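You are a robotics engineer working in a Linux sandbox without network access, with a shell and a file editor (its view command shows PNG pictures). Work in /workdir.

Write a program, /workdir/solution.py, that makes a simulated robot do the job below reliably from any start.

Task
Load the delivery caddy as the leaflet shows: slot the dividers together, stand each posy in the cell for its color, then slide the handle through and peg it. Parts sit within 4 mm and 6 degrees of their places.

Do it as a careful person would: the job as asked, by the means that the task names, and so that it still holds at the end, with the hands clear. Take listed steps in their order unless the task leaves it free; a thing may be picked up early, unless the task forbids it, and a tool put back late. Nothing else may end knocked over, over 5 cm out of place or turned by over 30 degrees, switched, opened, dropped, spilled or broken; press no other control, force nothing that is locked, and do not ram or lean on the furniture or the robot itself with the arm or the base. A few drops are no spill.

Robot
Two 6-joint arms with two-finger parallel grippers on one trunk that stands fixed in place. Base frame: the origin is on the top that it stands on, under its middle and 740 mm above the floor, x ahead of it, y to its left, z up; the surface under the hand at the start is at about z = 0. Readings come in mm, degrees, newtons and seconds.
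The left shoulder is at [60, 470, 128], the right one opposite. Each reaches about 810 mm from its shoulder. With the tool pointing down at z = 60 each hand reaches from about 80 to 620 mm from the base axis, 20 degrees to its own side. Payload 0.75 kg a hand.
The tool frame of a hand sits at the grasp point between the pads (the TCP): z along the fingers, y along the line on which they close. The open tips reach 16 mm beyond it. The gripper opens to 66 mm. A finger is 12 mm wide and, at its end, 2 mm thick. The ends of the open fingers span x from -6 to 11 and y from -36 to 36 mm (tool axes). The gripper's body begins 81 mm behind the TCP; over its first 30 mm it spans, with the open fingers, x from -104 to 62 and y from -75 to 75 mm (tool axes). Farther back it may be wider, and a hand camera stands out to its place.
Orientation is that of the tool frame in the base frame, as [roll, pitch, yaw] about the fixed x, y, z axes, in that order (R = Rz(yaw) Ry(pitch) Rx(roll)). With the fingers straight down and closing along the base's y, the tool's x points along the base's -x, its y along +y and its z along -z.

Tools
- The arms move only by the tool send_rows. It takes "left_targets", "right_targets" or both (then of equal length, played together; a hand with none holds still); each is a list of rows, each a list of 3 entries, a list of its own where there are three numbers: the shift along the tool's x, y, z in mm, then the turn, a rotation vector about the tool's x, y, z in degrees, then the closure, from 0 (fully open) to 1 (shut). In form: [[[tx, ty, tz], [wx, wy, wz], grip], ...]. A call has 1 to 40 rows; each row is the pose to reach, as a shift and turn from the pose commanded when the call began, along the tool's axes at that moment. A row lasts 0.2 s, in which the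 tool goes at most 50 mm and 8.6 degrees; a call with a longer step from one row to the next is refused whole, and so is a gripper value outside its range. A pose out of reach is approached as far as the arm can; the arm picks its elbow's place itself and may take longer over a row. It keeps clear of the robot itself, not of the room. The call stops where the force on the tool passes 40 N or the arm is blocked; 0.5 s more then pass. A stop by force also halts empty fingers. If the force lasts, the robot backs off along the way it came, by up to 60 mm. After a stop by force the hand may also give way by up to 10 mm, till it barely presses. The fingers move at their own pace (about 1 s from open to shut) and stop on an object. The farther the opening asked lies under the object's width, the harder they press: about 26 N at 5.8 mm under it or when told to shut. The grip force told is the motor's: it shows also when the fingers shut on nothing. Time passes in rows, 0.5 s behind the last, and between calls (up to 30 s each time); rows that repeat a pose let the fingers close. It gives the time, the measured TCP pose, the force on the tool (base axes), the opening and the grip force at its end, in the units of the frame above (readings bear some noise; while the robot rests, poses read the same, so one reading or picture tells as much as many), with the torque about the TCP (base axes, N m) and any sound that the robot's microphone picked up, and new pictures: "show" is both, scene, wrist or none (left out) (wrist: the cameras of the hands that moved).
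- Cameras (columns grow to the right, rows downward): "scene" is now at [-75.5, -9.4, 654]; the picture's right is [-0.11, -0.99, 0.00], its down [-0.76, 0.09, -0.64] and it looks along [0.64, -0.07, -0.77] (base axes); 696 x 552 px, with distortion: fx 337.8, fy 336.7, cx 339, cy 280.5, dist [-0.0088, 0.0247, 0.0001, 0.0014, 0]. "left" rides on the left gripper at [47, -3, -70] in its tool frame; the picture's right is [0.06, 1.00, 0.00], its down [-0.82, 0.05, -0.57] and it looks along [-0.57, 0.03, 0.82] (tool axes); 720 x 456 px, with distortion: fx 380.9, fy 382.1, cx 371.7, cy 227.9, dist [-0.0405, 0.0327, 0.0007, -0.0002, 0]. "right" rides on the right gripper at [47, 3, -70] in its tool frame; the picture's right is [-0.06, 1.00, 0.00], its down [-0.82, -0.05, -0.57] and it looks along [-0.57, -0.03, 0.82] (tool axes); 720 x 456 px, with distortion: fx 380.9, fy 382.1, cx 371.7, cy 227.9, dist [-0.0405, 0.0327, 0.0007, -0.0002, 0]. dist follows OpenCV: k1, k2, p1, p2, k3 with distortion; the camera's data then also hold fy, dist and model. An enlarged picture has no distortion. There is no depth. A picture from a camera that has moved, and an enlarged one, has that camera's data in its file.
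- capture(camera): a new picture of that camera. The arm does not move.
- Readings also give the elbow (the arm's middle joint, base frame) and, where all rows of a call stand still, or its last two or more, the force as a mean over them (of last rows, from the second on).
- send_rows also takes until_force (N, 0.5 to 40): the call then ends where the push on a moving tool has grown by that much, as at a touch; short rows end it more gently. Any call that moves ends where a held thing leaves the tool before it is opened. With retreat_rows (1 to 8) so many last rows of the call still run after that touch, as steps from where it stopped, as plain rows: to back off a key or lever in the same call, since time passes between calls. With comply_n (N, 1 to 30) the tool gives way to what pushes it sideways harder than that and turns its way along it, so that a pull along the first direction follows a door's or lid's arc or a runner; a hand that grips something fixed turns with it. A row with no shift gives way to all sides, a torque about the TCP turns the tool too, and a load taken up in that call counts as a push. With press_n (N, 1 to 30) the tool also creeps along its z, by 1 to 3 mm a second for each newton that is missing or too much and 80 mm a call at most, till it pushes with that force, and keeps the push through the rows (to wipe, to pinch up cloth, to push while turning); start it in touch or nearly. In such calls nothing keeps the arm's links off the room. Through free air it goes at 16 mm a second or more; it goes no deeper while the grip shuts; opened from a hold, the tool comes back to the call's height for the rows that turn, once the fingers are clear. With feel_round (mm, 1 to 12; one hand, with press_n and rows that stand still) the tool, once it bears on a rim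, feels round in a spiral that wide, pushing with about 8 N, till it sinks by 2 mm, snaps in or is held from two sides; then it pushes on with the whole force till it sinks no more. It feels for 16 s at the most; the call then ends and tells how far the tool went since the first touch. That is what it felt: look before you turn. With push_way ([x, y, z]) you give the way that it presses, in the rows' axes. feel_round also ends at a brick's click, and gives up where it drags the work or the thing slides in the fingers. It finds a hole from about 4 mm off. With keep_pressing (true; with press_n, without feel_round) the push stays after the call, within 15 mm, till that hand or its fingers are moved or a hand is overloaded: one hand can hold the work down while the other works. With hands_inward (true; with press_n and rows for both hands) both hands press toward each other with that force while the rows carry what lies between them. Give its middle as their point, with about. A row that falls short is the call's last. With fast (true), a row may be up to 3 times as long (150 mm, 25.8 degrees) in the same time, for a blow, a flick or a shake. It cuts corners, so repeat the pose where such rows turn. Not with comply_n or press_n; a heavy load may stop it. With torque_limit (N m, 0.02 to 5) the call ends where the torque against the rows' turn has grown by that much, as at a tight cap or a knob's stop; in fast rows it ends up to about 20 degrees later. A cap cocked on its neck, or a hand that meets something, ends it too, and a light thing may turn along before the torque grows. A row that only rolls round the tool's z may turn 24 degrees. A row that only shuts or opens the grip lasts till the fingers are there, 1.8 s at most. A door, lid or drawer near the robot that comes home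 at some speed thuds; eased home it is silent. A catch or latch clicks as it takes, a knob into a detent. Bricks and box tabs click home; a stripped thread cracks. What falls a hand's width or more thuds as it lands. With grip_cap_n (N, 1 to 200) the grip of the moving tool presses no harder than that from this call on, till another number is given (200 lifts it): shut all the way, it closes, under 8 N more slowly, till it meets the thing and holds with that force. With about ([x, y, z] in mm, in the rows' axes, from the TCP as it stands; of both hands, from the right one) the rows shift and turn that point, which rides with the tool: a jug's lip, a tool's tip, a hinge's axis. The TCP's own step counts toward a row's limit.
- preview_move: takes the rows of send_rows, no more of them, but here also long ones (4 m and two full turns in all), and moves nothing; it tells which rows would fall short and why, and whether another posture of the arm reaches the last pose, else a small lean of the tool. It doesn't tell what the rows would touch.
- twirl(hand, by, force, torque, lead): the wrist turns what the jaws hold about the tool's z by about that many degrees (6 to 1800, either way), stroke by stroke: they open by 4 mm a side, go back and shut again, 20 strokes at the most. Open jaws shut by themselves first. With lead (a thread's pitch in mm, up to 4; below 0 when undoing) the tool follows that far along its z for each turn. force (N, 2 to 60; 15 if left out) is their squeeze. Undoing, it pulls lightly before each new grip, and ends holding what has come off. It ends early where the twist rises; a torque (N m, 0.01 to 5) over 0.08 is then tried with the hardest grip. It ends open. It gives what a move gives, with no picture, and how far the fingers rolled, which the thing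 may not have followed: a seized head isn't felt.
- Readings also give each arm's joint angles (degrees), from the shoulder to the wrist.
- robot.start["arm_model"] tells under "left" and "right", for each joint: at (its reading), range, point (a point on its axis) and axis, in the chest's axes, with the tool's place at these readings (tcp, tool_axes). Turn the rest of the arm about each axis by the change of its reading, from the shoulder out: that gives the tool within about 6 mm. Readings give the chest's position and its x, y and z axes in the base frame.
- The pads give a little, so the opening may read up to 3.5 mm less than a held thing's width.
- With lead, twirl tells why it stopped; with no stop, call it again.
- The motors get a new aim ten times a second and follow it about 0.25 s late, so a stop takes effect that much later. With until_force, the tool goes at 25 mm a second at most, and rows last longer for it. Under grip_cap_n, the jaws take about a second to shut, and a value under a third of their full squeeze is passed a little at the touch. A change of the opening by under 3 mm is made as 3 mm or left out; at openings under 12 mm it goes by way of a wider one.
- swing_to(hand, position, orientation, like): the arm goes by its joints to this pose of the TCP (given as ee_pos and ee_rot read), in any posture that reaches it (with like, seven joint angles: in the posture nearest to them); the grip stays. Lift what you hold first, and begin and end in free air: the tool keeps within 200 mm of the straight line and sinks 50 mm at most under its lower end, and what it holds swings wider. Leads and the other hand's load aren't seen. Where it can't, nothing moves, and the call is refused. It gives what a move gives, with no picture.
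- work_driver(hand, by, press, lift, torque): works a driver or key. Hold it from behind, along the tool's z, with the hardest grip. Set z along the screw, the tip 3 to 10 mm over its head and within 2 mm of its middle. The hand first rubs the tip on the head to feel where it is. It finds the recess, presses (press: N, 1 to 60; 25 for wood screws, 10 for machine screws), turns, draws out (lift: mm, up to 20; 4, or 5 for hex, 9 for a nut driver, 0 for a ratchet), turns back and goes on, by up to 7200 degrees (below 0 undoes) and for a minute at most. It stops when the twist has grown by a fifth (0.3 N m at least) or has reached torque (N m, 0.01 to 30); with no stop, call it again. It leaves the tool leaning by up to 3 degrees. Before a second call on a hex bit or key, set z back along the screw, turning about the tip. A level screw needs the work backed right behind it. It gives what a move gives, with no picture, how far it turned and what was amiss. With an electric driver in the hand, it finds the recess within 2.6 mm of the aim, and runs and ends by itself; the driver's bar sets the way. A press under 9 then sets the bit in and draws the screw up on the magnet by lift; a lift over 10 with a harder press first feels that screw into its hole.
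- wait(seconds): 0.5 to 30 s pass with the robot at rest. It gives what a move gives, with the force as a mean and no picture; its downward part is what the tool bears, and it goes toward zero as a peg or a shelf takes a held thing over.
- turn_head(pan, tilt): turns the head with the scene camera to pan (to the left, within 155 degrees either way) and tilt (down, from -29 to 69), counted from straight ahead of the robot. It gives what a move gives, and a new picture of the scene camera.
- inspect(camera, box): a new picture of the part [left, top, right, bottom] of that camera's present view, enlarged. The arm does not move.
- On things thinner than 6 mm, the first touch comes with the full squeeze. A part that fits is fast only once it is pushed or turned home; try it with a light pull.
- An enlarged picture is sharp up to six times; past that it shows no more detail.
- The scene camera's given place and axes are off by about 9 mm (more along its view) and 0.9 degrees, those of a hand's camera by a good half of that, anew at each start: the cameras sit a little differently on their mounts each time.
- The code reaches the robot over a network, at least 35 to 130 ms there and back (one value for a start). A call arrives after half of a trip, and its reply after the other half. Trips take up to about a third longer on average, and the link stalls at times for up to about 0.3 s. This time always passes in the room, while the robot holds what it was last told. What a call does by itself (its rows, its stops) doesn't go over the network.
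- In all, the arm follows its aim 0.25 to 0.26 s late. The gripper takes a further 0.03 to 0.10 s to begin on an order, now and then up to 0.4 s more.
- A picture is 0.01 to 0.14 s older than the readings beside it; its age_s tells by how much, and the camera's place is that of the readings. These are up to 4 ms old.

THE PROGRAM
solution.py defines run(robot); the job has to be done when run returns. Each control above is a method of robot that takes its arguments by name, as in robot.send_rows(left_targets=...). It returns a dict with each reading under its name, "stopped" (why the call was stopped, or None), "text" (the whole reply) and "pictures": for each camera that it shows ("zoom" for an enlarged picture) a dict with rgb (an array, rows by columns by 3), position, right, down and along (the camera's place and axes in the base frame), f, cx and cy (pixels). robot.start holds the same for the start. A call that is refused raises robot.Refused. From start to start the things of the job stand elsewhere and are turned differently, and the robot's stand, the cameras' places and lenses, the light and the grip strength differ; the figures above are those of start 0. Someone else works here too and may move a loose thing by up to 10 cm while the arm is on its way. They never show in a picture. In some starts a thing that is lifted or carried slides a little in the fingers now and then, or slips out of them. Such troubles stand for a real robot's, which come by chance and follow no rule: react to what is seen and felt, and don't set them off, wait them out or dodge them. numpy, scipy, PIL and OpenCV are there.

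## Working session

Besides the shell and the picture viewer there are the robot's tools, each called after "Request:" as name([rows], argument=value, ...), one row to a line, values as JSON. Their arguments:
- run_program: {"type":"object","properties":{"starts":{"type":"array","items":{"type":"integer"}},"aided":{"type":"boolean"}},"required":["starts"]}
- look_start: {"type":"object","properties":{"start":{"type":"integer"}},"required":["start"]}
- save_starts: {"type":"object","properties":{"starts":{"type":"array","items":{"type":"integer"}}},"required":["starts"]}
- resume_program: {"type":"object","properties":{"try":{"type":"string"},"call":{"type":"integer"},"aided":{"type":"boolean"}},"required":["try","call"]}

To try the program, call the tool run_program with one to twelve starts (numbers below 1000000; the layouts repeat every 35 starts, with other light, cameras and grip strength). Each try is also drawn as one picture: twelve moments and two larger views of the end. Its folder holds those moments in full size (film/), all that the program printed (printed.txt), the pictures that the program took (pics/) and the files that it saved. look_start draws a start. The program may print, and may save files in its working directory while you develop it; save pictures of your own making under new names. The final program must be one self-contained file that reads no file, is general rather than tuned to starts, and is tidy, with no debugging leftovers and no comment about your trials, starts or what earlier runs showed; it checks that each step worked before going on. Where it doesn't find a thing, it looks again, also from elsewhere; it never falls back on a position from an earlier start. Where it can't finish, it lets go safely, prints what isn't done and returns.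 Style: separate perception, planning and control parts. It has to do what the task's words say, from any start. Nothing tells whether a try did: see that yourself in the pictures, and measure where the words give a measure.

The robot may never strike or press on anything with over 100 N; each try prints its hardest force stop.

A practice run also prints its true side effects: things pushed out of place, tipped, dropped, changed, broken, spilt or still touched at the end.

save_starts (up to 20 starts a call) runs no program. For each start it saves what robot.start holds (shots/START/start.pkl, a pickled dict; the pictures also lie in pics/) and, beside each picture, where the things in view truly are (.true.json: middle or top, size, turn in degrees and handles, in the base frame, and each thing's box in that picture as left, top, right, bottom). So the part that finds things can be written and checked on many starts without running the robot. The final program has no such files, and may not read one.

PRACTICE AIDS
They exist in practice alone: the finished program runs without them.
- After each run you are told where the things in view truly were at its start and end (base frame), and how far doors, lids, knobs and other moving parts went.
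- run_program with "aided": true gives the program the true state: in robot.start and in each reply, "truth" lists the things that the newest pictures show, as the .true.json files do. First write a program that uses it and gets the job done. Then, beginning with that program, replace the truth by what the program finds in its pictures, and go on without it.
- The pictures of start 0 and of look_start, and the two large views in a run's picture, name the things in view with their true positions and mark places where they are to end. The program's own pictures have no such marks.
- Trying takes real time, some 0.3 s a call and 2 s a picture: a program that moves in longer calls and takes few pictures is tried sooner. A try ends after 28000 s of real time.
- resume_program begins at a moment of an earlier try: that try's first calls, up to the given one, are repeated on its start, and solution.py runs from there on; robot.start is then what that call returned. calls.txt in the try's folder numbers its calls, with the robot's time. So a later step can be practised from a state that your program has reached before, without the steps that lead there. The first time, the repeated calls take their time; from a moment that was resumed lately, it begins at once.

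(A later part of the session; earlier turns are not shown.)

```bash
cd /workdir; cat dev/src/i_job.py
```

```text
# ======================================================================================
# The job
# ======================================================================================
class Jammed(Setback):
    """A thing does not go on into its seat."""


class Job:
    """Works through the steps, checking each, and looks again when one goes wrong."""

    SETBACKS = 7                # borne in one step before giving up
    SIGHTINGS = 7               # of the caddy, to calibrate an arm

    def __init__(self, robot):
        self.rig = Rig(robot)
        self.arms = list(self.rig.arms.values())
        self.scene = Scene(self.rig)
        self.planner = Planner(self.rig, self.scene)
        self.placed = {}        # the thing of each step that is done, by the step's name
        self.block_shifted = False

    # Getting about and looking round

    def travel(self, arm, goal):
        if norm(arm.q - goal) < 2 and norm(arm.pose[:3, 3] - arm.model.tool(goal)[:3, 3]) < 6:
            return
        if not arm.in_step:
            arm.resynchronise()
        arm.travel(self.planner.route(arm, goal))

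    def stand_by(self, arm, busy=()):
        """Takes the arm to its own side, from where its camera watches the caddy."""
        self.travel(arm, self.planner.lookout(arm, busy))

    def park(self):
        for arm in sorted(self.arms, key=lambda a: -a.model.side * a.pose[1, 3]):
            above = arm.model.joints(np.array([shift(z * Z) @ arm.pose for z in (120, 80, 40)]))
            for q in above[np.isfinite(strain(above)) & (arm.pose[2, 3] < 170)][:1]:
                self.travel(arm, q)
            self.travel(arm, arm.model.joints(arm.model.parked))

    def first_look(self):
        self.park()
        for pan, tilt in ((0, 56), (0, 48), (20, 56), (-20, 56)):
            self.rig.aim_head(pan, tilt)
            with suppress(Astray):
                return self.scene.survey()
        raise Astray("the caddy is not in sight")

    def look_for(self, wanted):
        """Looks at the whole table, then from near by with the hands' cameras, till the test is met."""
        self.park()
        self.scene.survey()
        if wanted():
            return
        for arm, q in self.planner.searching_postures():
            other = self.rig.other(arm)
            self.travel(other, other.model.joints(other.model.parked))
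            self.travel(arm, q)
            self.scene.seek([Search(self.rig.look(arm.hand))])
            if wanted():
                return
        raise Astray("a part is nowhere to be seen")

    def calibrate(self, arm):
        """Looks at the caddy from the postures that tell most about the arm's errors."""
        calibration, caddy = Calibration(arm.model), self.scene.caddy
        postures = self.planner.viewpoints(arm, caddy.position + 50 * Z, (240, 400))
        for _ in range(min(2 * self.SIGHTINGS, len(postures))):
            doubts = calibration.doubt(postures)
            best = np.argmax(np.log1p((doubts / calibration.MODEL_NOISE) ** 2).sum(1) - norm(postures - arm.q, axis=1) / 400)
            self.travel(arm, postures[best])
            arm.rest()
            view = self.rig.look(arm.hand)
            spread = np.clip(1.5 * doubts[best], (2, 2, 2, 0.6, 0.6, 0.6), (14, 14, 14, 3.5, 3.5, 3.5))
            fit = camera_from_caddy(view, caddy, spread, self.scene.others(caddy))
            if fit.good(0.7, 250):
                calibration.add(view, fit)
            if len(calibration.sightings) == self.SIGHTINGS:
                break
            postures = np.delete(postures, best, axis=0)
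        self.stand_by(arm)
        if self.scene.check_caddy() > 1.5:
            raise Astray("the caddy has been moved")
        if len(calibration.sightings) < self.SIGHTINGS or np.median(norm(calibration.misfits(), axis=1)) > 4:
            raise Astray(f"the {arm.hand} hand's camera does not find the caddy")

    # Handling a thing

    def grasp(self, thing, arm, grip, width):
        arm.open_on_the_way(open_for(width))
        arm.standoff = standoff(thing, grip)
        self.travel(arm, arm.model.joints(thing.pose @ grip @ shift(-arm.standoff * Z)))
        self.scene.check_before_grasp(arm, thing)
        self.scene.glance()
        arm.glide(thing.pose @ grip @ shift((22 - arm.standoff) * Z))
        try:
            arm.settle(thing.pose @ grip, 1.2, [(PAD_X, 0, 9)], tries=5)
            arm.set_opening(0, grip_cap_n=GRIPS[thing.kind].force)
            if not max(1.2, width - 4.5) < arm.opening < width + 6:
                self.scene.forget(thing)
                raise Astray(f"the fingers missed the {thing}")
        except Setback:
            self.release(arm)
            raise
        hold = inv(arm.pose) @ thing.pose
        arm.held, arm.hold = thing, shift(-apply(hold @ grip, (PAD_X, 0, 9))[1] * Y) @ hold

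    def pick(self, thing, arm, grip, width):
        self.grasp(thing, arm, grip, width)
        thing.taken_from, thing.carrier = thing.pose, None
        arm.glide(self.planner.lift(thing) @ arm.pose)

    def release(self, arm):
        arm.held = None
        arm.set_opening(max(open_for(arm.opening + 1) * (arm.closure == 1), arm.opening))
        arm.glide(arm.pose @ shift(-arm.standoff * Z))

    def lay(self, arm, pose):
        self.travel(arm, arm.model.joints(shift(35 * Z) @ pose @ inv(arm.hold)))
        with suppress(Unseen):
            self.scene.check_in_hand(arm)
        arm.glide(shift(8 * Z) @ pose @ inv(arm.hold))
        arm.glide(shift(-0.5 * Z) @ pose @ inv(arm.hold), step=4, learn=False)
        self.release(arm)

    def hand_over(self, arm, pose, pick):
        self.travel(arm, arm.model.joints(pose @ inv(arm.hold)))
        self.scene.check_in_hand(arm)
        self.grasp(arm.held, *pick)
        self.release(arm)

    def aim(self, arm, stage):
        return self.scene.caddy.pose @ stage.pose @ inv(arm.hold)

    def advance(self, arm, stage, way):
        """Takes the held thing to a stage of its way in, and makes sure that it has got there."""
        def lag():
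            return (self.aim(arm, stage) - arm.pose)[:3, 3] @ way

        caddy_before = self.scene.caddy.position
        arm.glide(self.aim(arm, stage), step=8, learn=bool(stage.tolerance))
        for radius in (2.0, 3.5):
            if lag() > 4.5:
                arm.wiggle(self.aim(arm, stage), way, radius)
        if stage.look and lag() <= 4.5:
            self.scene.check_in_hand(arm)
            if norm(self.scene.caddy.position - caddy_before) > 9 or lag() > 8:
                raise Jammed(f"the {arm.held} pushes against the caddy")
            if not stage.tolerance:
                arm.glide(self.aim(arm, stage), learn=False)
        elif lag() > 4.5:
            raise Jammed(f"the {arm.held} does not go in")
        if stage.tolerance:
            arm.settle(self.aim(arm, stage), stage.tolerance, apply(arm.hold, arm.held.shape.corners), tries=7)

    def insert(self, step, arm, stages):
        thing, planned = arm.held, self.aim(arm, stages[0])
        self.travel(arm, arm.model.joints(planned))
        self.scene.check_in_hand(arm)
        if norm(twist_of(inv(planned) @ self.aim(arm, stages[0]))) > 8:
            return      # it has slid in the fingers, so the way in is planned anew
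        arm.glide(self.aim(arm, stages[0]))
        way = self.scene.caddy.pose[:3, :3] @ unit((stages[-1].pose - stages[0].pose)[:3, 3])
        passed = []
        try:
            for stage in stages[1:]:
                passed.append(arm.pose)
                self.advance(arm, stage, way)
        except Setback:
            if arm.held:
                for pose in passed[::-1]:
                    arm.glide(pose, learn=False)
                raise
            # It has slipped out on its way in: the bar stays where it is, the others drop into their seats.
            thing.pose = (arm.pose if step is HANDLE else self.aim(arm, stages[-1])) @ arm.hold
        self.release(arm)
        thing.carrier, thing.seat, self.placed[step.name] = self.scene.caddy, stages[-1].pose, thing
        self.review([other for other in STEPS if other is step or (step.kind == "peg" and other is HANDLE)])

    # The steps

    def review(self, steps):
        """Measures the things of these steps; a step whose thing is out of place is undone."""
        steps = [step for step in steps if step.name in self.placed]
        views = self.scene.caddy_views([self.placed[step.name] for step in steps])
        amiss = [step.name for step in steps if not self.scene.check_seat(views, self.placed[step.name], step)]
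        self.placed = {name: thing for name, thing in self.placed.items() if name not in amiss}
        if amiss:
            raise Setback(f"{amiss[0]} is not in its place")

    def make_move(self, step, things, directly=True):
        """Makes the best next move that brings one of the things nearer to the step's seat."""
        ways = ways_in(step, self.scene.threaded_bar())
        plans = [(*self.planner.next_move(thing, ways, directly), thing) for thing in things]
        _, move, thing = min(plans, key=lambda plan: plan[0])
        if move is None:
            self.put_back()
            raise Setback(f"no way was found to bring the {thing} to its place")
        self.carry_out(step, thing, move)

    def carry_out(self, step, thing, move):
        self.stand_by(self.rig.other(move.arm), self.planner.busy_parts(thing, move))
        if isinstance(move, Pick):
            self.pick(thing, *move)
        elif isinstance(move, Lay):
            self.lay(*move)
        elif isinstance(move, HandOver):
            self.hand_over(*move)
        else:
            self.insert(step, *move)

    def spare(self, step, how_many=1):
        """The things that could serve for the step, looked for if need be."""
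        def enough():
            return self.scene.caddy.pose is not None and len(self.scene.spare(step)) >= how_many

        if not enough():
            self.look_for(enough)
        return self.scene.spare(step)

    def candidates(self, step):
        """The things to choose from for the step. One that is lodged above the table has to go first."""
        spare = self.spare(step)
        lodged = [t for t in spare if t.taken_from is not None and t.corners[:, 2].min() > 5]
        seat = (self.scene.caddy.pose @ step.seat)[:3, 3]
        return sorted(lodged, key=lambda t: norm(t.position - seat))[:1] or spare

    def make_room(self):
        """Shifts the peg block, once at most, if it keeps the fingers from a peg."""
        block = self.scene.peg_block
        for peg in self.scene.spare(STEPS[-1]):
            if block.pose is not None and not self.block_shifted and not self.rig.held():
                for move in self.planner.room_for(peg, block):
                    self.block_shifted = isinstance(move, Lay)
                    self.carry_out(None, block, move)

    def free_pegs(self):
        """Lays aside pegs that the handle's ends would put out of the hands' reach."""
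        pegs = self.spare(STEPS[-1], sum(step.kind == "peg" for step in self.undone()))
        ends = apply(self.scene.caddy.pose, [BAR_HALF * X, -BAR_HALF * X])
        for peg in sorted(pegs, key=lambda peg: peg not in self.rig.held()):
            if not self.rig.held() and norm(ends - peg.position, axis=1).min() < 100:
                self.make_move(STEPS[-1], [peg], directly=False)
            if peg in self.rig.held():
                self.make_move(STEPS[-1], [peg], directly=False)

    def place(self, step):
        if self.scene.peg_block in self.rig.held():
            self.put_back()
        if step.kind in ("bar", "peg"):
            self.make_room()
        if step is HANDLE:
            self.free_pegs()
        for _ in range(10):
            self.make_move(step, self.rig.held() or self.candidates(step))
            if step.name in self.placed:
                return
        raise Setback(f"{step.name} gets no nearer to its place")

    def put_back(self):
        for arm in self.arms:
            if arm.held is self.scene.bar and self.scene.threaded_bar() is not None:
                self.release(arm)
            elif arm.held:
                self.lay(arm, self.planner.resting_place(arm))

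    def recover(self, thoroughly):
        """Frees a hand that has lost its thing, and brings the picture of the scene up to date."""
        for arm in self.arms:
            if arm.closure == 1 and not arm.held:
                self.release(arm)
        self.scene.update([self.rig.look(hand) for hand in HANDS] + [self.rig.panorama()])
        if thoroughly or self.scene.lost():
            self.look_for(lambda: self.scene.caddy.pose is not None)

    def persist(self, action, *arguments):
        """Tries the action till it works, looking round after each setback; after three, with a fresh grip."""
        for attempt in range(self.SETBACKS):
            try:
                if attempt:
                    self.recover(thoroughly=attempt % 2 == 0)
                if attempt == 3:
                    self.put_back()
                return action(*arguments)
            except Setback as setback:
                print(f"Setback: {setback}.")
        raise Setback("too many setbacks")

    def undone(self):
        return [step for step in STEPS if step.name not in self.placed]

    def next_step(self):
        """Does the first step that is not done, and after the last of a kind checks all of that kind."""
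        for step in self.undone()[:1]:
            self.place(step)
            if step.kind in ("posy", "peg") and all(other.kind != step.kind for other in self.undone()):
                for arm in self.arms:
                    self.stand_by(arm)
                self.review([other for other in STEPS if other.kind == step.kind])

    def work(self):
        self.first_look()
        for arm in self.arms:
            self.persist(self.calibrate, arm)
        for _ in range(2 * len(STEPS)):
            self.persist(self.next_step)


def run(robot):
    job = Job(robot)
    try:
        job.work()
    except Setback as setback:
        print(f"Giving up: {setback}.")
        with suppress(Setback):
            job.put_back()
    with suppress(Setback):
        job.park()
    print("Not done: " + ", ".join(step.name for step in job.undone()) if job.undone() else "The caddy is loaded.")
```

```bash
cd /workdir; cat dev/src/f_scene.py dev/src/h_control.py
```

```text
# ======================================================================================
# Perception: keeping the picture of the scene up to date
# ======================================================================================
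class Astray(Setback):
    """A thing is not where it was last seen."""


class Unseen(Setback):
    """The cameras do not make out a thing in the fingers."""


class Scene:
    """What is known about the things on the table."""

    def __init__(self, rig):
        self.rig, self.caddy, self.clutter, self.surveyed = rig, Thing("caddy"), Clutter(), False
        rack, self.peg_block, self.bar = Thing("rack"), Thing("peg block"), Thing("bar")
        self.kit = [self.caddy, rack, self.peg_block, self.bar, Thing("peg"), Thing("peg")]
        self.kit += [Thing("posy", colour=colour) for colour in BACK_ROW + FRONT_ROW]
        self.kit += [Thing(kind, carrier=rack, seat=seat) for kind, seat in PACKING]

    @property
    def things(self):
        return [t for t in self.kit if t.pose is not None]

    def lost(self):
        return [t for t in self.kit if t.pose is None]

    def others(self, thing):
        return [t for t in self.things if t is not thing]

    def riders(self, carrier):
        return [t for t in self.kit if t.carrier is carrier]

    def on_table(self):
        return [t for t in self.things if t.carrier is None and t not in self.rig.held()]

    def spare(self, step):
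        return [t for t in self.things if (t.kind, t.colour) == (step.kind, step.colour) and t.carrier is not self.caddy]

    def threaded_bar(self):
        """The bar's pose in the caddy's frame if it runs through a post's eye."""
        if self.bar.pose is not None and self.caddy.pose is not None:
            pose = inv(self.caddy.pose) @ self.bar.pose
            if (np.abs(pose - HANDLE.seat)[:3, 3] < (BAR_HALF + POST_OUTER, 20, 20)).all():
                return pose
        return None

    def move(self, thing, pose):
        """Notes a new pose, or None for an unknown one, for the thing and all that sits in it."""
        thing.pose = pose
        for rider in self.riders(thing):
            rider.pose = None if pose is None else pose @ rider.seat

    def loaded_shape(self, thing):
        parts = [(np.eye(4), thing.shape)] + [(rider.seat, rider.shape) for rider in self.riders(thing)]
        if len(parts) == 1:
            return thing.shape
        return Shape(np.vstack([apply(seat, shape.edges) for seat, shape in parts]),
                     [apply(seat, piece) for seat, shape in parts for piece in shape.pieces], thing.shape.blocks, spacing=4.0)

    def level(self, view):
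        """Corrects the scene camera's mount so that the caddy stands flat on the table."""
        guesses = Search(view).guesses("caddy", None, np.eye(4), [], 6)
        fit = max((locate([view], self.caddy.shape, pose, (9, 9, 9, 1, 1, 3)) for pose in guesses),
                  key=lambda f: f.merit, default=Fit(None))
        if fit.good():
            close = self.rig.look("scene", apply(fit.pose, self.caddy.shape.corners))
            fit = locate([close], self.caddy.shape, fit.pose, (6, 6, 6, 1, 1, 1))
        if not fit.good(0.75):
            raise Astray("the caddy is not in sight")
        self.move(self.caddy, flat_pose(*fit.pose[:2, 3], heading(fit.pose[:, 0])))
        self.rig.scene_mount = inv(view.told) @ self.caddy.pose @ inv(fit.pose) @ view.pose
        self.rig.place_view("scene", view)

    def update(self, views, anew=False):
        """Forgets the things whose colours (or anew, whose edges) are missing from the views, and
        looks in them for all that have no known place."""
        searches = [Search(view) for view in views]
        for thing in self.on_table():
            seen = [search.colour_match(thing, self.others(thing)) for search in searches if search.resolves(thing.pose)]
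            matches = [match for share, match in seen if share > (0.3 if self.riders(thing) else 0.7)]
            if matches and max(matches) < 0.25:
                self.move(thing, None)
            elif matches and anew:
                fit = locate(views, thing.shape, thing.pose, LOOKS[thing.kind].spread, self.others(thing))
                self.move(thing, fit.pose if fit.merit > LOOKS[thing.kind].quality else None)
        self.seek(searches)

    def seek_on_rack(self, searches, divider):
        """A divider that slips out as it is lifted falls back into its groove, or topples beside it."""
        rated = [(0.82, None)]
        for search, (z, roll) in itertools.product(searches, ((0, 0), (13, 90), (13, -90))):
            pose = divider.taken_from @ shift(z * Z) @ turn(roll * X)
            fit = locate([search.view], divider.shape, pose, (5, 5, 1.5, 2, 2, 3), self.things)
            found = Thing(divider.kind, fit.pose)
            if fit.share > 0.4 and not any(overlap(found, other) for other in self.things if other.kind != "rack"):
                rated.append((fit.merit + 0.3 * search.colour_match(found, self.things)[1], fit.pose))
        self.move(divider, max(rated, key=lambda pair: pair[0])[1])

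    def seek(self, searches):
        for thing in self.lost():
            if "divider" in thing.kind and thing.carrier is None and thing.taken_from is not None:
                self.seek_on_rack(searches, thing)
        for kind in 2 * list(LOOKS):        # what is found in the first round explains what it hides
            lost = [t for t in self.lost() if t.kind == kind and t.carrier is None]
            colours, rests = dict.fromkeys(t.colour for t in lost), LOOKS[kind].rests[:1 + self.surveyed]
            rated = [pair for search in searches if lost
                     for pair in search.finds(kind, self.loaded_shape(lost[0]), colours, rests, self.things)]
            for _, found in sorted(rated, key=lambda pair: -pair[0]):
                thing = next((t for t in lost if t.colour == found.colour and t.pose is None), None)
                if thing and not any(overlap(found, other) for other in self.things):
                    self.move(thing, found.pose)

    def survey(self):
        """Takes in the whole table; the arms have to be out of the way."""
        view = self.rig.panorama()
        if not self.surveyed:
            self.level(view)
        self.update([view], anew=self.surveyed)
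        self.clutter.carve(view, self.things)
        self.surveyed = True

    def glance(self):
        """Checks by their colours that the things in sight are still in their places."""
        search = Search(self.rig.look("scene"))
        for thing in self.on_table():
            share, match = search.colour_match(thing, self.others(thing))
            if share > 0.7 and match < 0.15:
                raise Astray(f"the {thing} has been moved")

    def forget(self, thing):
        self.move(thing.carrier or thing, None)

    def find(self, views, thing, spread, pivot=None, tries=((1, 0), (3, 0)), quality=0.56):
        """Fits the thing near where it should be, and if that fails, farther around. Each try
        widens the spread by a factor, and swings the thing by an angle about the pivot's y."""
        fits = []
        for factor, swing in tries:
            pose = pivot @ turn(swing * Y) @ inv(pivot) @ thing.pose if swing else thing.pose
            fits.append(locate(views, thing.shape, pose, np.multiply(spread, factor), self.others(thing), pivot))
            if fits[-1].good(quality + 0.15, max(30, fits[0].count)):
                break
        fits = [fit for fit in fits if fit.good(quality, max(30, fits[0].count))]
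        if fits:
            self.move(thing, max(fits, key=lambda fit: fit.merit).pose)
        return bool(fits)

    def check_before_grasp(self, arm, thing):
        """Measures a thing anew; the camera of the hand that is about to take it has the last word."""
        views = [self.rig.look(arm.hand, thing.corners), self.rig.look("scene", thing.corners, 60)]
        spin, expected = 5 if isinstance(thing.shape, TurnedShape) else 1, thing.position
        if not self.find(views, thing, (3, 3, 1, 0.3, 0.3, spin)) or norm(thing.position - expected) > 15:
            self.forget(thing)
            raise Astray(f"the {thing} is not where it was expected")
        self.find(views[:1], thing, (1, 1, 1, 0.2, 0.2, spin / 3), tries=[(1, 0)])

    def check_caddy(self, view=None):
        """Measures the caddy anew, and tells how far it has moved."""
        before = self.caddy.corners
        if not self.find([view or self.rig.look("scene", before)], self.caddy, (2.5, 2.5, 0, 0, 0, 0.8), quality=0.68):
            self.forget(self.caddy)
            raise Astray("the caddy has been moved")
        return norm(self.caddy.corners - before, axis=1).max()

    def caddy_views(self, things):
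        """Pictures of the caddy and the things. The caddy is found anew, and each camera set by it."""
        corners = np.vstack([t.corners for t in [self.caddy] + things])
        views = [self.rig.look(camera, corners) for camera in ("scene",) + HANDS]
        self.check_caddy(views[0])
        for view in views[1:]:
            fit = camera_from_caddy(view, self.caddy, (1, 1, 1, 0.3, 0.3, 0.3), self.others(self.caddy))
            if fit.good(0.6, 80):
                view.pose = fit.pose
        return views

    def check_in_hand(self, arm):
        """Measures anew how the thing sits in the fingers, against the caddy."""
        views = [] if self.caddy.pose is None else self.caddy_views([arm.held])
        tries = [(1, 0), (3, 0), (6, 0)] + [(3, side * swing) for swing in (18, 36, 56) for side in (1, -1)]
        if not views or not self.find(views, arm.held, (2, 1.5, 2, 1.5, 3, 1), arm.pose @ shift(PAD_X, 0, 9), tries):
            raise Unseen(f"the {arm.held} is not made out in the fingers")
        arm.hold = inv(arm.pose) @ arm.held.pose

    def check_seat(self, views, thing, step):
        """Measures a thing that was let go in the caddy, and tells whether it sits in its place."""
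        if not self.find(views, thing, (1.5, 1.5, 1.5, 1, 1, 1)):
            thing.carrier = thing.pose = None
            return False
        thing.seat = inv(self.caddy.pose) @ thing.pose
        off = inv(step.seat) @ thing.seat
        middle = (thing.shape.low + thing.shape.high) / 2
        axes = [2] if isinstance(thing.shape, TurnedShape) else [0, 2]
        seated = norm(apply(off, middle) - middle) < 3.5 and np.abs(off[axes, axes]).min() > np.cos(np.radians(5))
        thing.carrier = self.caddy if seated else None
        return seated


def overlap(thing, other):
    inner = np.vstack([points for _, weight, points in LOOKS[thing.kind].marks if weight > 0])
    return other.shape.distance(apply(inv(other.pose) @ thing.pose, inner)).min() < 0


# ======================================================================================
# Control
# ======================================================================================
class Stopped(Setback):
    """The robot ended a call early."""


class Arm:
    """Drives one arm along joint paths, allowing for the friction and the sag of its joints."""

    ROW_SHIFT, ROW_TURN, ROWS = 49.0, 8.5, 40
    BEARING = 20.0              # a force, in newtons, that is more than the joints' friction

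    def __init__(self, rig, hand):
        self.rig, self.hand = rig, hand
        self.command = self.read_pose()
        self.model = ArmModel(hand, inv(self.command) @ told_pose(rig.robot.start["pictures"][hand]))
        self.closure = 0.0
        self.load = np.zeros(6)         # lasting part of the command's offset, per joint
        self.wander = np.zeros(6)       # passing part
        self.held, self.hold = None, None   # the thing in the fingers and its pose in the tool's frame
        self.standoff = 0.0             # how far the hand backs away from that thing
        self.stops = []                 # joint readings at which the arm did not get on
        self.in_step = False            # whether self.command is known to be the robot's own

    def read_pose(self):
        pose = shift(self.rig.readings[self.hand + "_ee_pos"])
        pose[:3, :3] = Rotation.from_euler("xyz", self.rig.readings[self.hand + "_ee_rot"], degrees=True).as_matrix()
        return pose

    @property
    def q(self):
        coarse = np.delete(self.rig.readings[self.hand + "_joint angles"], 2)
        fine = self.model.solve(self.read_pose())
        return 0.7 * fine + 0.3 * coarse if np.all(np.abs(fine - coarse) < 1) else coarse

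    @property
    def pose(self):
        return self.model.tool(self.q)

    @property
    def opening(self):
        return self.rig.readings[self.hand + "_opening"]

    def parts(self):
        return self.model.parts(self.q, self.opening)

    def send(self, commands, **options):
        """Plays commanded poses as rows, dividing steps that are too long for one."""
        poses = []
        for before, after in zip([self.command] + list(commands), commands):
            step = twist_of(inv(before) @ after)
            n = int(max(norm(step[:3]) / self.ROW_SHIFT, norm(step[3:]) / self.ROW_TURN)) + 1
            poses += list(between(before, after, np.arange(1, n + 1) / n))
        for first in range(0, len(poses), self.ROWS):
            part = np.array(poses[first:first + self.ROWS])
            rows = [[t[:3].tolist(), t[3:].tolist(), self.closure] for t in twist_of(inv(self.command) @ part).round(4)]
            reply = self.rig.call("send_rows", **{self.hand + "_targets": rows}, **options)
            self.command = part[-1]
            stopped = reply["stopped"] or ("out of reach" if "out of reach" in reply["text"] else None)
            if stopped:
                self.rig.call("wait", seconds=0.6)      # fingers that have lost their thing take that long to shut
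                self.command, self.in_step = self.model.chain(self.q + self.model.friction(self.q)[0])[2], False
            if self.held and self.opening < 1.2:
                thing, self.held = self.held, None
                thing.pose = None
                raise Stopped(f"the {thing} slipped out of the {self.hand} hand")
            if stopped:
                self.stops.append(self.q)
                raise Stopped(f"the {self.hand} arm stopped: {stopped}")

    def resynchronise(self):
        """Gives the arm an absolute command where it is; only in free air."""
        self.command = self.model.chain(self.q + self.model.friction(self.q)[0])[2]
        self.rig.call("swing_to", hand=self.hand, position=self.command[:3, 3].tolist(),
                      orientation=Rotation.from_matrix(self.command[:3, :3]).as_euler("xyz", degrees=True).tolist(),
                      like=list(self.rig.readings[self.hand + "_joint angles"]))
        self.in_step = True

    def follow(self, path, rest=0, learn=True):
        """Moves through joint readings, one a row. Each joint is commanded at the edge of its
        friction band on the side that it goes to; what is left over at the end is learnt."""
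        start, path = self.q, np.atleast_2d(path)
        if np.isnan(path).any():
            raise Setback(f"a pose is out of the {self.hand} arm's reach")
        way = np.clip(np.diff(np.vstack([start, path]), axis=0) / 0.04, -1, 1)
        middle, half = self.model.friction(path)
        wander = np.outer(0.88 ** np.arange(1, len(path) + 1), self.wander)
        commands = list(self.model.chain(path + middle + way * half + self.load + wander)[2])
        self.wander = wander[-1]
        self.send(commands + commands[-1:] * rest)
        if learn:
            short = np.clip(path[-1] - self.q, -1.5, 1.5)
            self.wander = self.wander + 0.7 * short
            self.load = np.clip(self.load + 0.08 * short, -0.6, 0.6)

    def travel(self, legs):
        """Goes along the legs of a route, easing into and out of each; slowly where the arm is stretched out."""
        rows = []
        for leg in legs:
            tools = self.model.tool(leg)
            steps = twist_of(inv(tools[:-1]) @ tools[1:])
            pace = np.maximum(norm(steps[:, :3], axis=1) / 38, norm(steps[:, 3:], axis=1) / 7.5) * (1.3 if self.held else 1)
            pace *= np.interp(leg[1:, 2], (35, 50), (2.5, 1))
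            done = np.r_[0, np.cumsum(pace + 1e-9)]
            speed = np.convolve(np.ones(int(done[-1]) + 1), (0.25, 0.4, 0.25, 0.08, 0.02))
            rows += list(np.array([np.interp(np.cumsum(speed) / speed.sum() * done[-1], done, q) for q in leg.T]).T)
        self.follow(rows)

    def glide(self, pose, step=12.0, spin=5.0, rest=0, learn=True):
        """Moves the tool straight to the pose; slowly near the shoulder, where the arm is stiff."""
        gap = twist_of(inv(self.pose) @ pose)
        step = min(step, max(2.5, (norm(pose[:2, 3] - self.model.shoulder[:2]) / 85) ** 2))
        n = int(max(norm(gap[:3]) / step, norm(gap[3:]) / spin)) + 1
        self.follow(self.model.joints(between(self.pose, pose, np.arange(1, n + 1) / n)), rest, learn)

    def settle(self, pose, tolerance, points, tries):
        """Corrects till the points of the tool's frame are within the tolerance of where the pose
        has them, or till the hand bears on something."""
        for _ in range(tries):
            off = np.abs(apply(self.pose, points) - apply(pose, points)).max()
            if off <= tolerance and norm(turn_of(inv(self.pose) @ pose)) < 1.2:
                return
            self.glide(pose)
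            if norm(self.rig.readings[self.hand + "_wrist_force"]) > self.BEARING:
                return

    def wiggle(self, pose, way, radius):
        """Circles round the pose, across the way, so that what the hand pushes can find its opening."""
        across = np.linalg.svd([way])[2][1:]
        angles, radii = np.arange(17) * np.pi / 4, radius * np.interp(np.arange(17), (0, 5, 14, 16), (0.4, 1, 1, 0))
        offsets = radii[:, None] * np.c_[np.cos(angles), np.sin(angles)] @ across
        self.follow(self.model.joints(np.array([shift(offset) @ pose for offset in offsets])), learn=False)

    def rest(self):
        self.send([self.command])

    def open_on_the_way(self, opening):
        self.closure = float(np.clip(1 - opening / FULL_OPENING, 0, 1))

    def set_opening(self, opening, **options):
        self.open_on_the_way(opening)
        self.send([self.command] * 2, **options)


class Rig:
    """The robot: its latest readings, its arms and its cameras."""

    def __init__(self, robot):
        self.robot, self.readings = robot, robot.start
        self.arms = {hand: Arm(self, hand) for hand in HANDS}
        self.scene_mount = np.eye(4)
        self.lenses = {name: View(p, told_pose(p)) for name, p in robot.start["pictures"].items()}

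    def call(self, name, **arguments):
        try:
            reply = getattr(self.robot, name)(**arguments)
        except self.robot.Refused as refusal:
            raise Setback(f"the robot refused: {refusal}") from refusal
        if "left_ee_pos" in reply:
            self.readings = reply
            for arm in self.arms.values():
                if arm.held:
                    arm.held.pose = arm.pose @ arm.hold
        return reply

    def held(self):
        return [arm.held for arm in self.arms.values() if arm.held]

    def other(self, arm):
        return next(a for a in self.arms.values() if a is not arm)

    def place_view(self, camera, view):
        """Gives the view its true pose and marks what the robot hides in it."""
        if camera == "scene":
            view.pose = view.told @ self.scene_mount
        else:
            model = self.arms[camera].model
            view.pose = model.tool(model.joints_of_picture(view.told)) @ model.camera
        return view

    def fixtures(self):
        return [Thing("pole", np.eye(4), shape=CAMERA_POLE)] + [arm.model.foot() for arm in self.arms.values()]

    def mask_robot(self, view):
        parts = self.fixtures()
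        for arm in self.arms.values():
            for part in arm.parts():
                near = norm(part.position - view.eye) < 120
                if part.kind == "finger" and arm.held and not near:
                    view.fingers.append(part)
                elif part.kind != "hand" or not near:
                    parts.append(part)
        for part in parts:
            distance = max(norm(part.position - view.eye), 60)
            for piece in part.shape.pieces:
                view.cover(apply(part.pose, piece), (1.5 if distance < 150 else 3) * view.focal[0] / distance, view.blind)
        return view

    def lens(self, camera, q=None):
        """A view that tells where the camera sees things now, or would with its arm at these joints."""
        lens, arm = self.lenses[camera], self.arms.get(camera)
        lens.pose = arm.model.tool(arm.q if q is None else q) @ arm.model.camera if arm else lens.told @ self.scene_mount
        return lens

    def look(self, camera, points=None, border=12.0):
        """A picture from the camera; with points, enlarged to them and a border (mm) round them."""
        lens = self.lens(camera)
        picture = None
        if points is not None and lens.depth(points).min() > 20:
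            pixels, rim = lens.project(points), border * lens.focal[0] / lens.depth(points).mean()
            low, high = np.clip(pixels.min(0) - rim, 0, lens.size), np.clip(pixels.max(0) + rim, 0, lens.size)
            part = max(((high - low) / lens.size).max(), 1 / 6 if camera == "scene" else 1 / 3)
            if part < 0.85:
                low = np.clip((low + high - part * lens.size) / 2, 0, (1 - part) * lens.size)
                box = np.rint(np.r_[low, low + part * lens.size]).astype(int).tolist()
                picture = self.call("inspect", camera=camera, box=box)["pictures"]["zoom"]
        if picture is None:
            picture = self.call("capture", camera=camera)["pictures"][camera]
        return self.mask_robot(self.place_view(camera, View(picture, None)))

    def panorama(self, columns=3, rows=2):
        """One sharp view of the whole working area, joined from enlarged pictures."""
        lens = self.lens("scene")
        area = lens.project([(x, y, z) for x, reach, z in ((-40, 380, 0), (130, 600, 0), (700, 600, 200)) for y in (reach, -reach)])
        low, high = np.clip(area.min(0), 0, lens.size), np.clip(area.max(0), 0, lens.size)
        tile = lens.size * ((high - low) / (columns, rows) / lens.size).max() * 1.06
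        corners = itertools.product(np.linspace(low[0], high[0] - tile[0], columns), np.linspace(low[1], high[1] - tile[1], rows))
        pictures = [self.call("inspect", camera="scene", box=np.rint(np.r_[c, c + tile]).astype(int).tolist())["pictures"]["zoom"]
                    for c in corners]
        f = 900.0
        cx, cy = (lens.centre - low - 4) * f / lens.focal
        size = ((high - low - 8) * f / lens.focal).astype(int)
        rgb = np.zeros((*size[::-1], 3), np.uint8)
        for p in pictures:
            k = f / p["f"]
            warp = np.array([[k, 0, cx - 0.5 - k * (p["cx"] - 0.5)], [0, k, cy - 0.5 - k * (p["cy"] - 0.5)]])
            part = cv2.warpAffine(np.asarray(p["rgb"]), warp, size, flags=cv2.INTER_CUBIC, borderMode=cv2.BORDER_REPLICATE)
            inside = cv2.warpAffine(np.ones(np.shape(p["rgb"])[:2], np.uint8), warp, size, flags=cv2.INTER_NEAREST) > 0
            shared = inside & rgb.any(2)
            gain = (rgb[shared].sum(0) + 1.0) / (part[shared].sum(0) + 1.0)
            rgb[inside] = np.clip(part[inside] * gain + 0.5, 0, 255)
        return self.mask_robot(self.place_view("scene", View({**pictures[0], "rgb": rgb, "f": f, "cx": cx, "cy": cy}, None)))

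    def aim_head(self, pan, tilt):
        picture = self.call("turn_head", pan=pan, tilt=tilt)["pictures"]["scene"]
        self.lenses["scene"] = View(picture, told_pose(picture))
```

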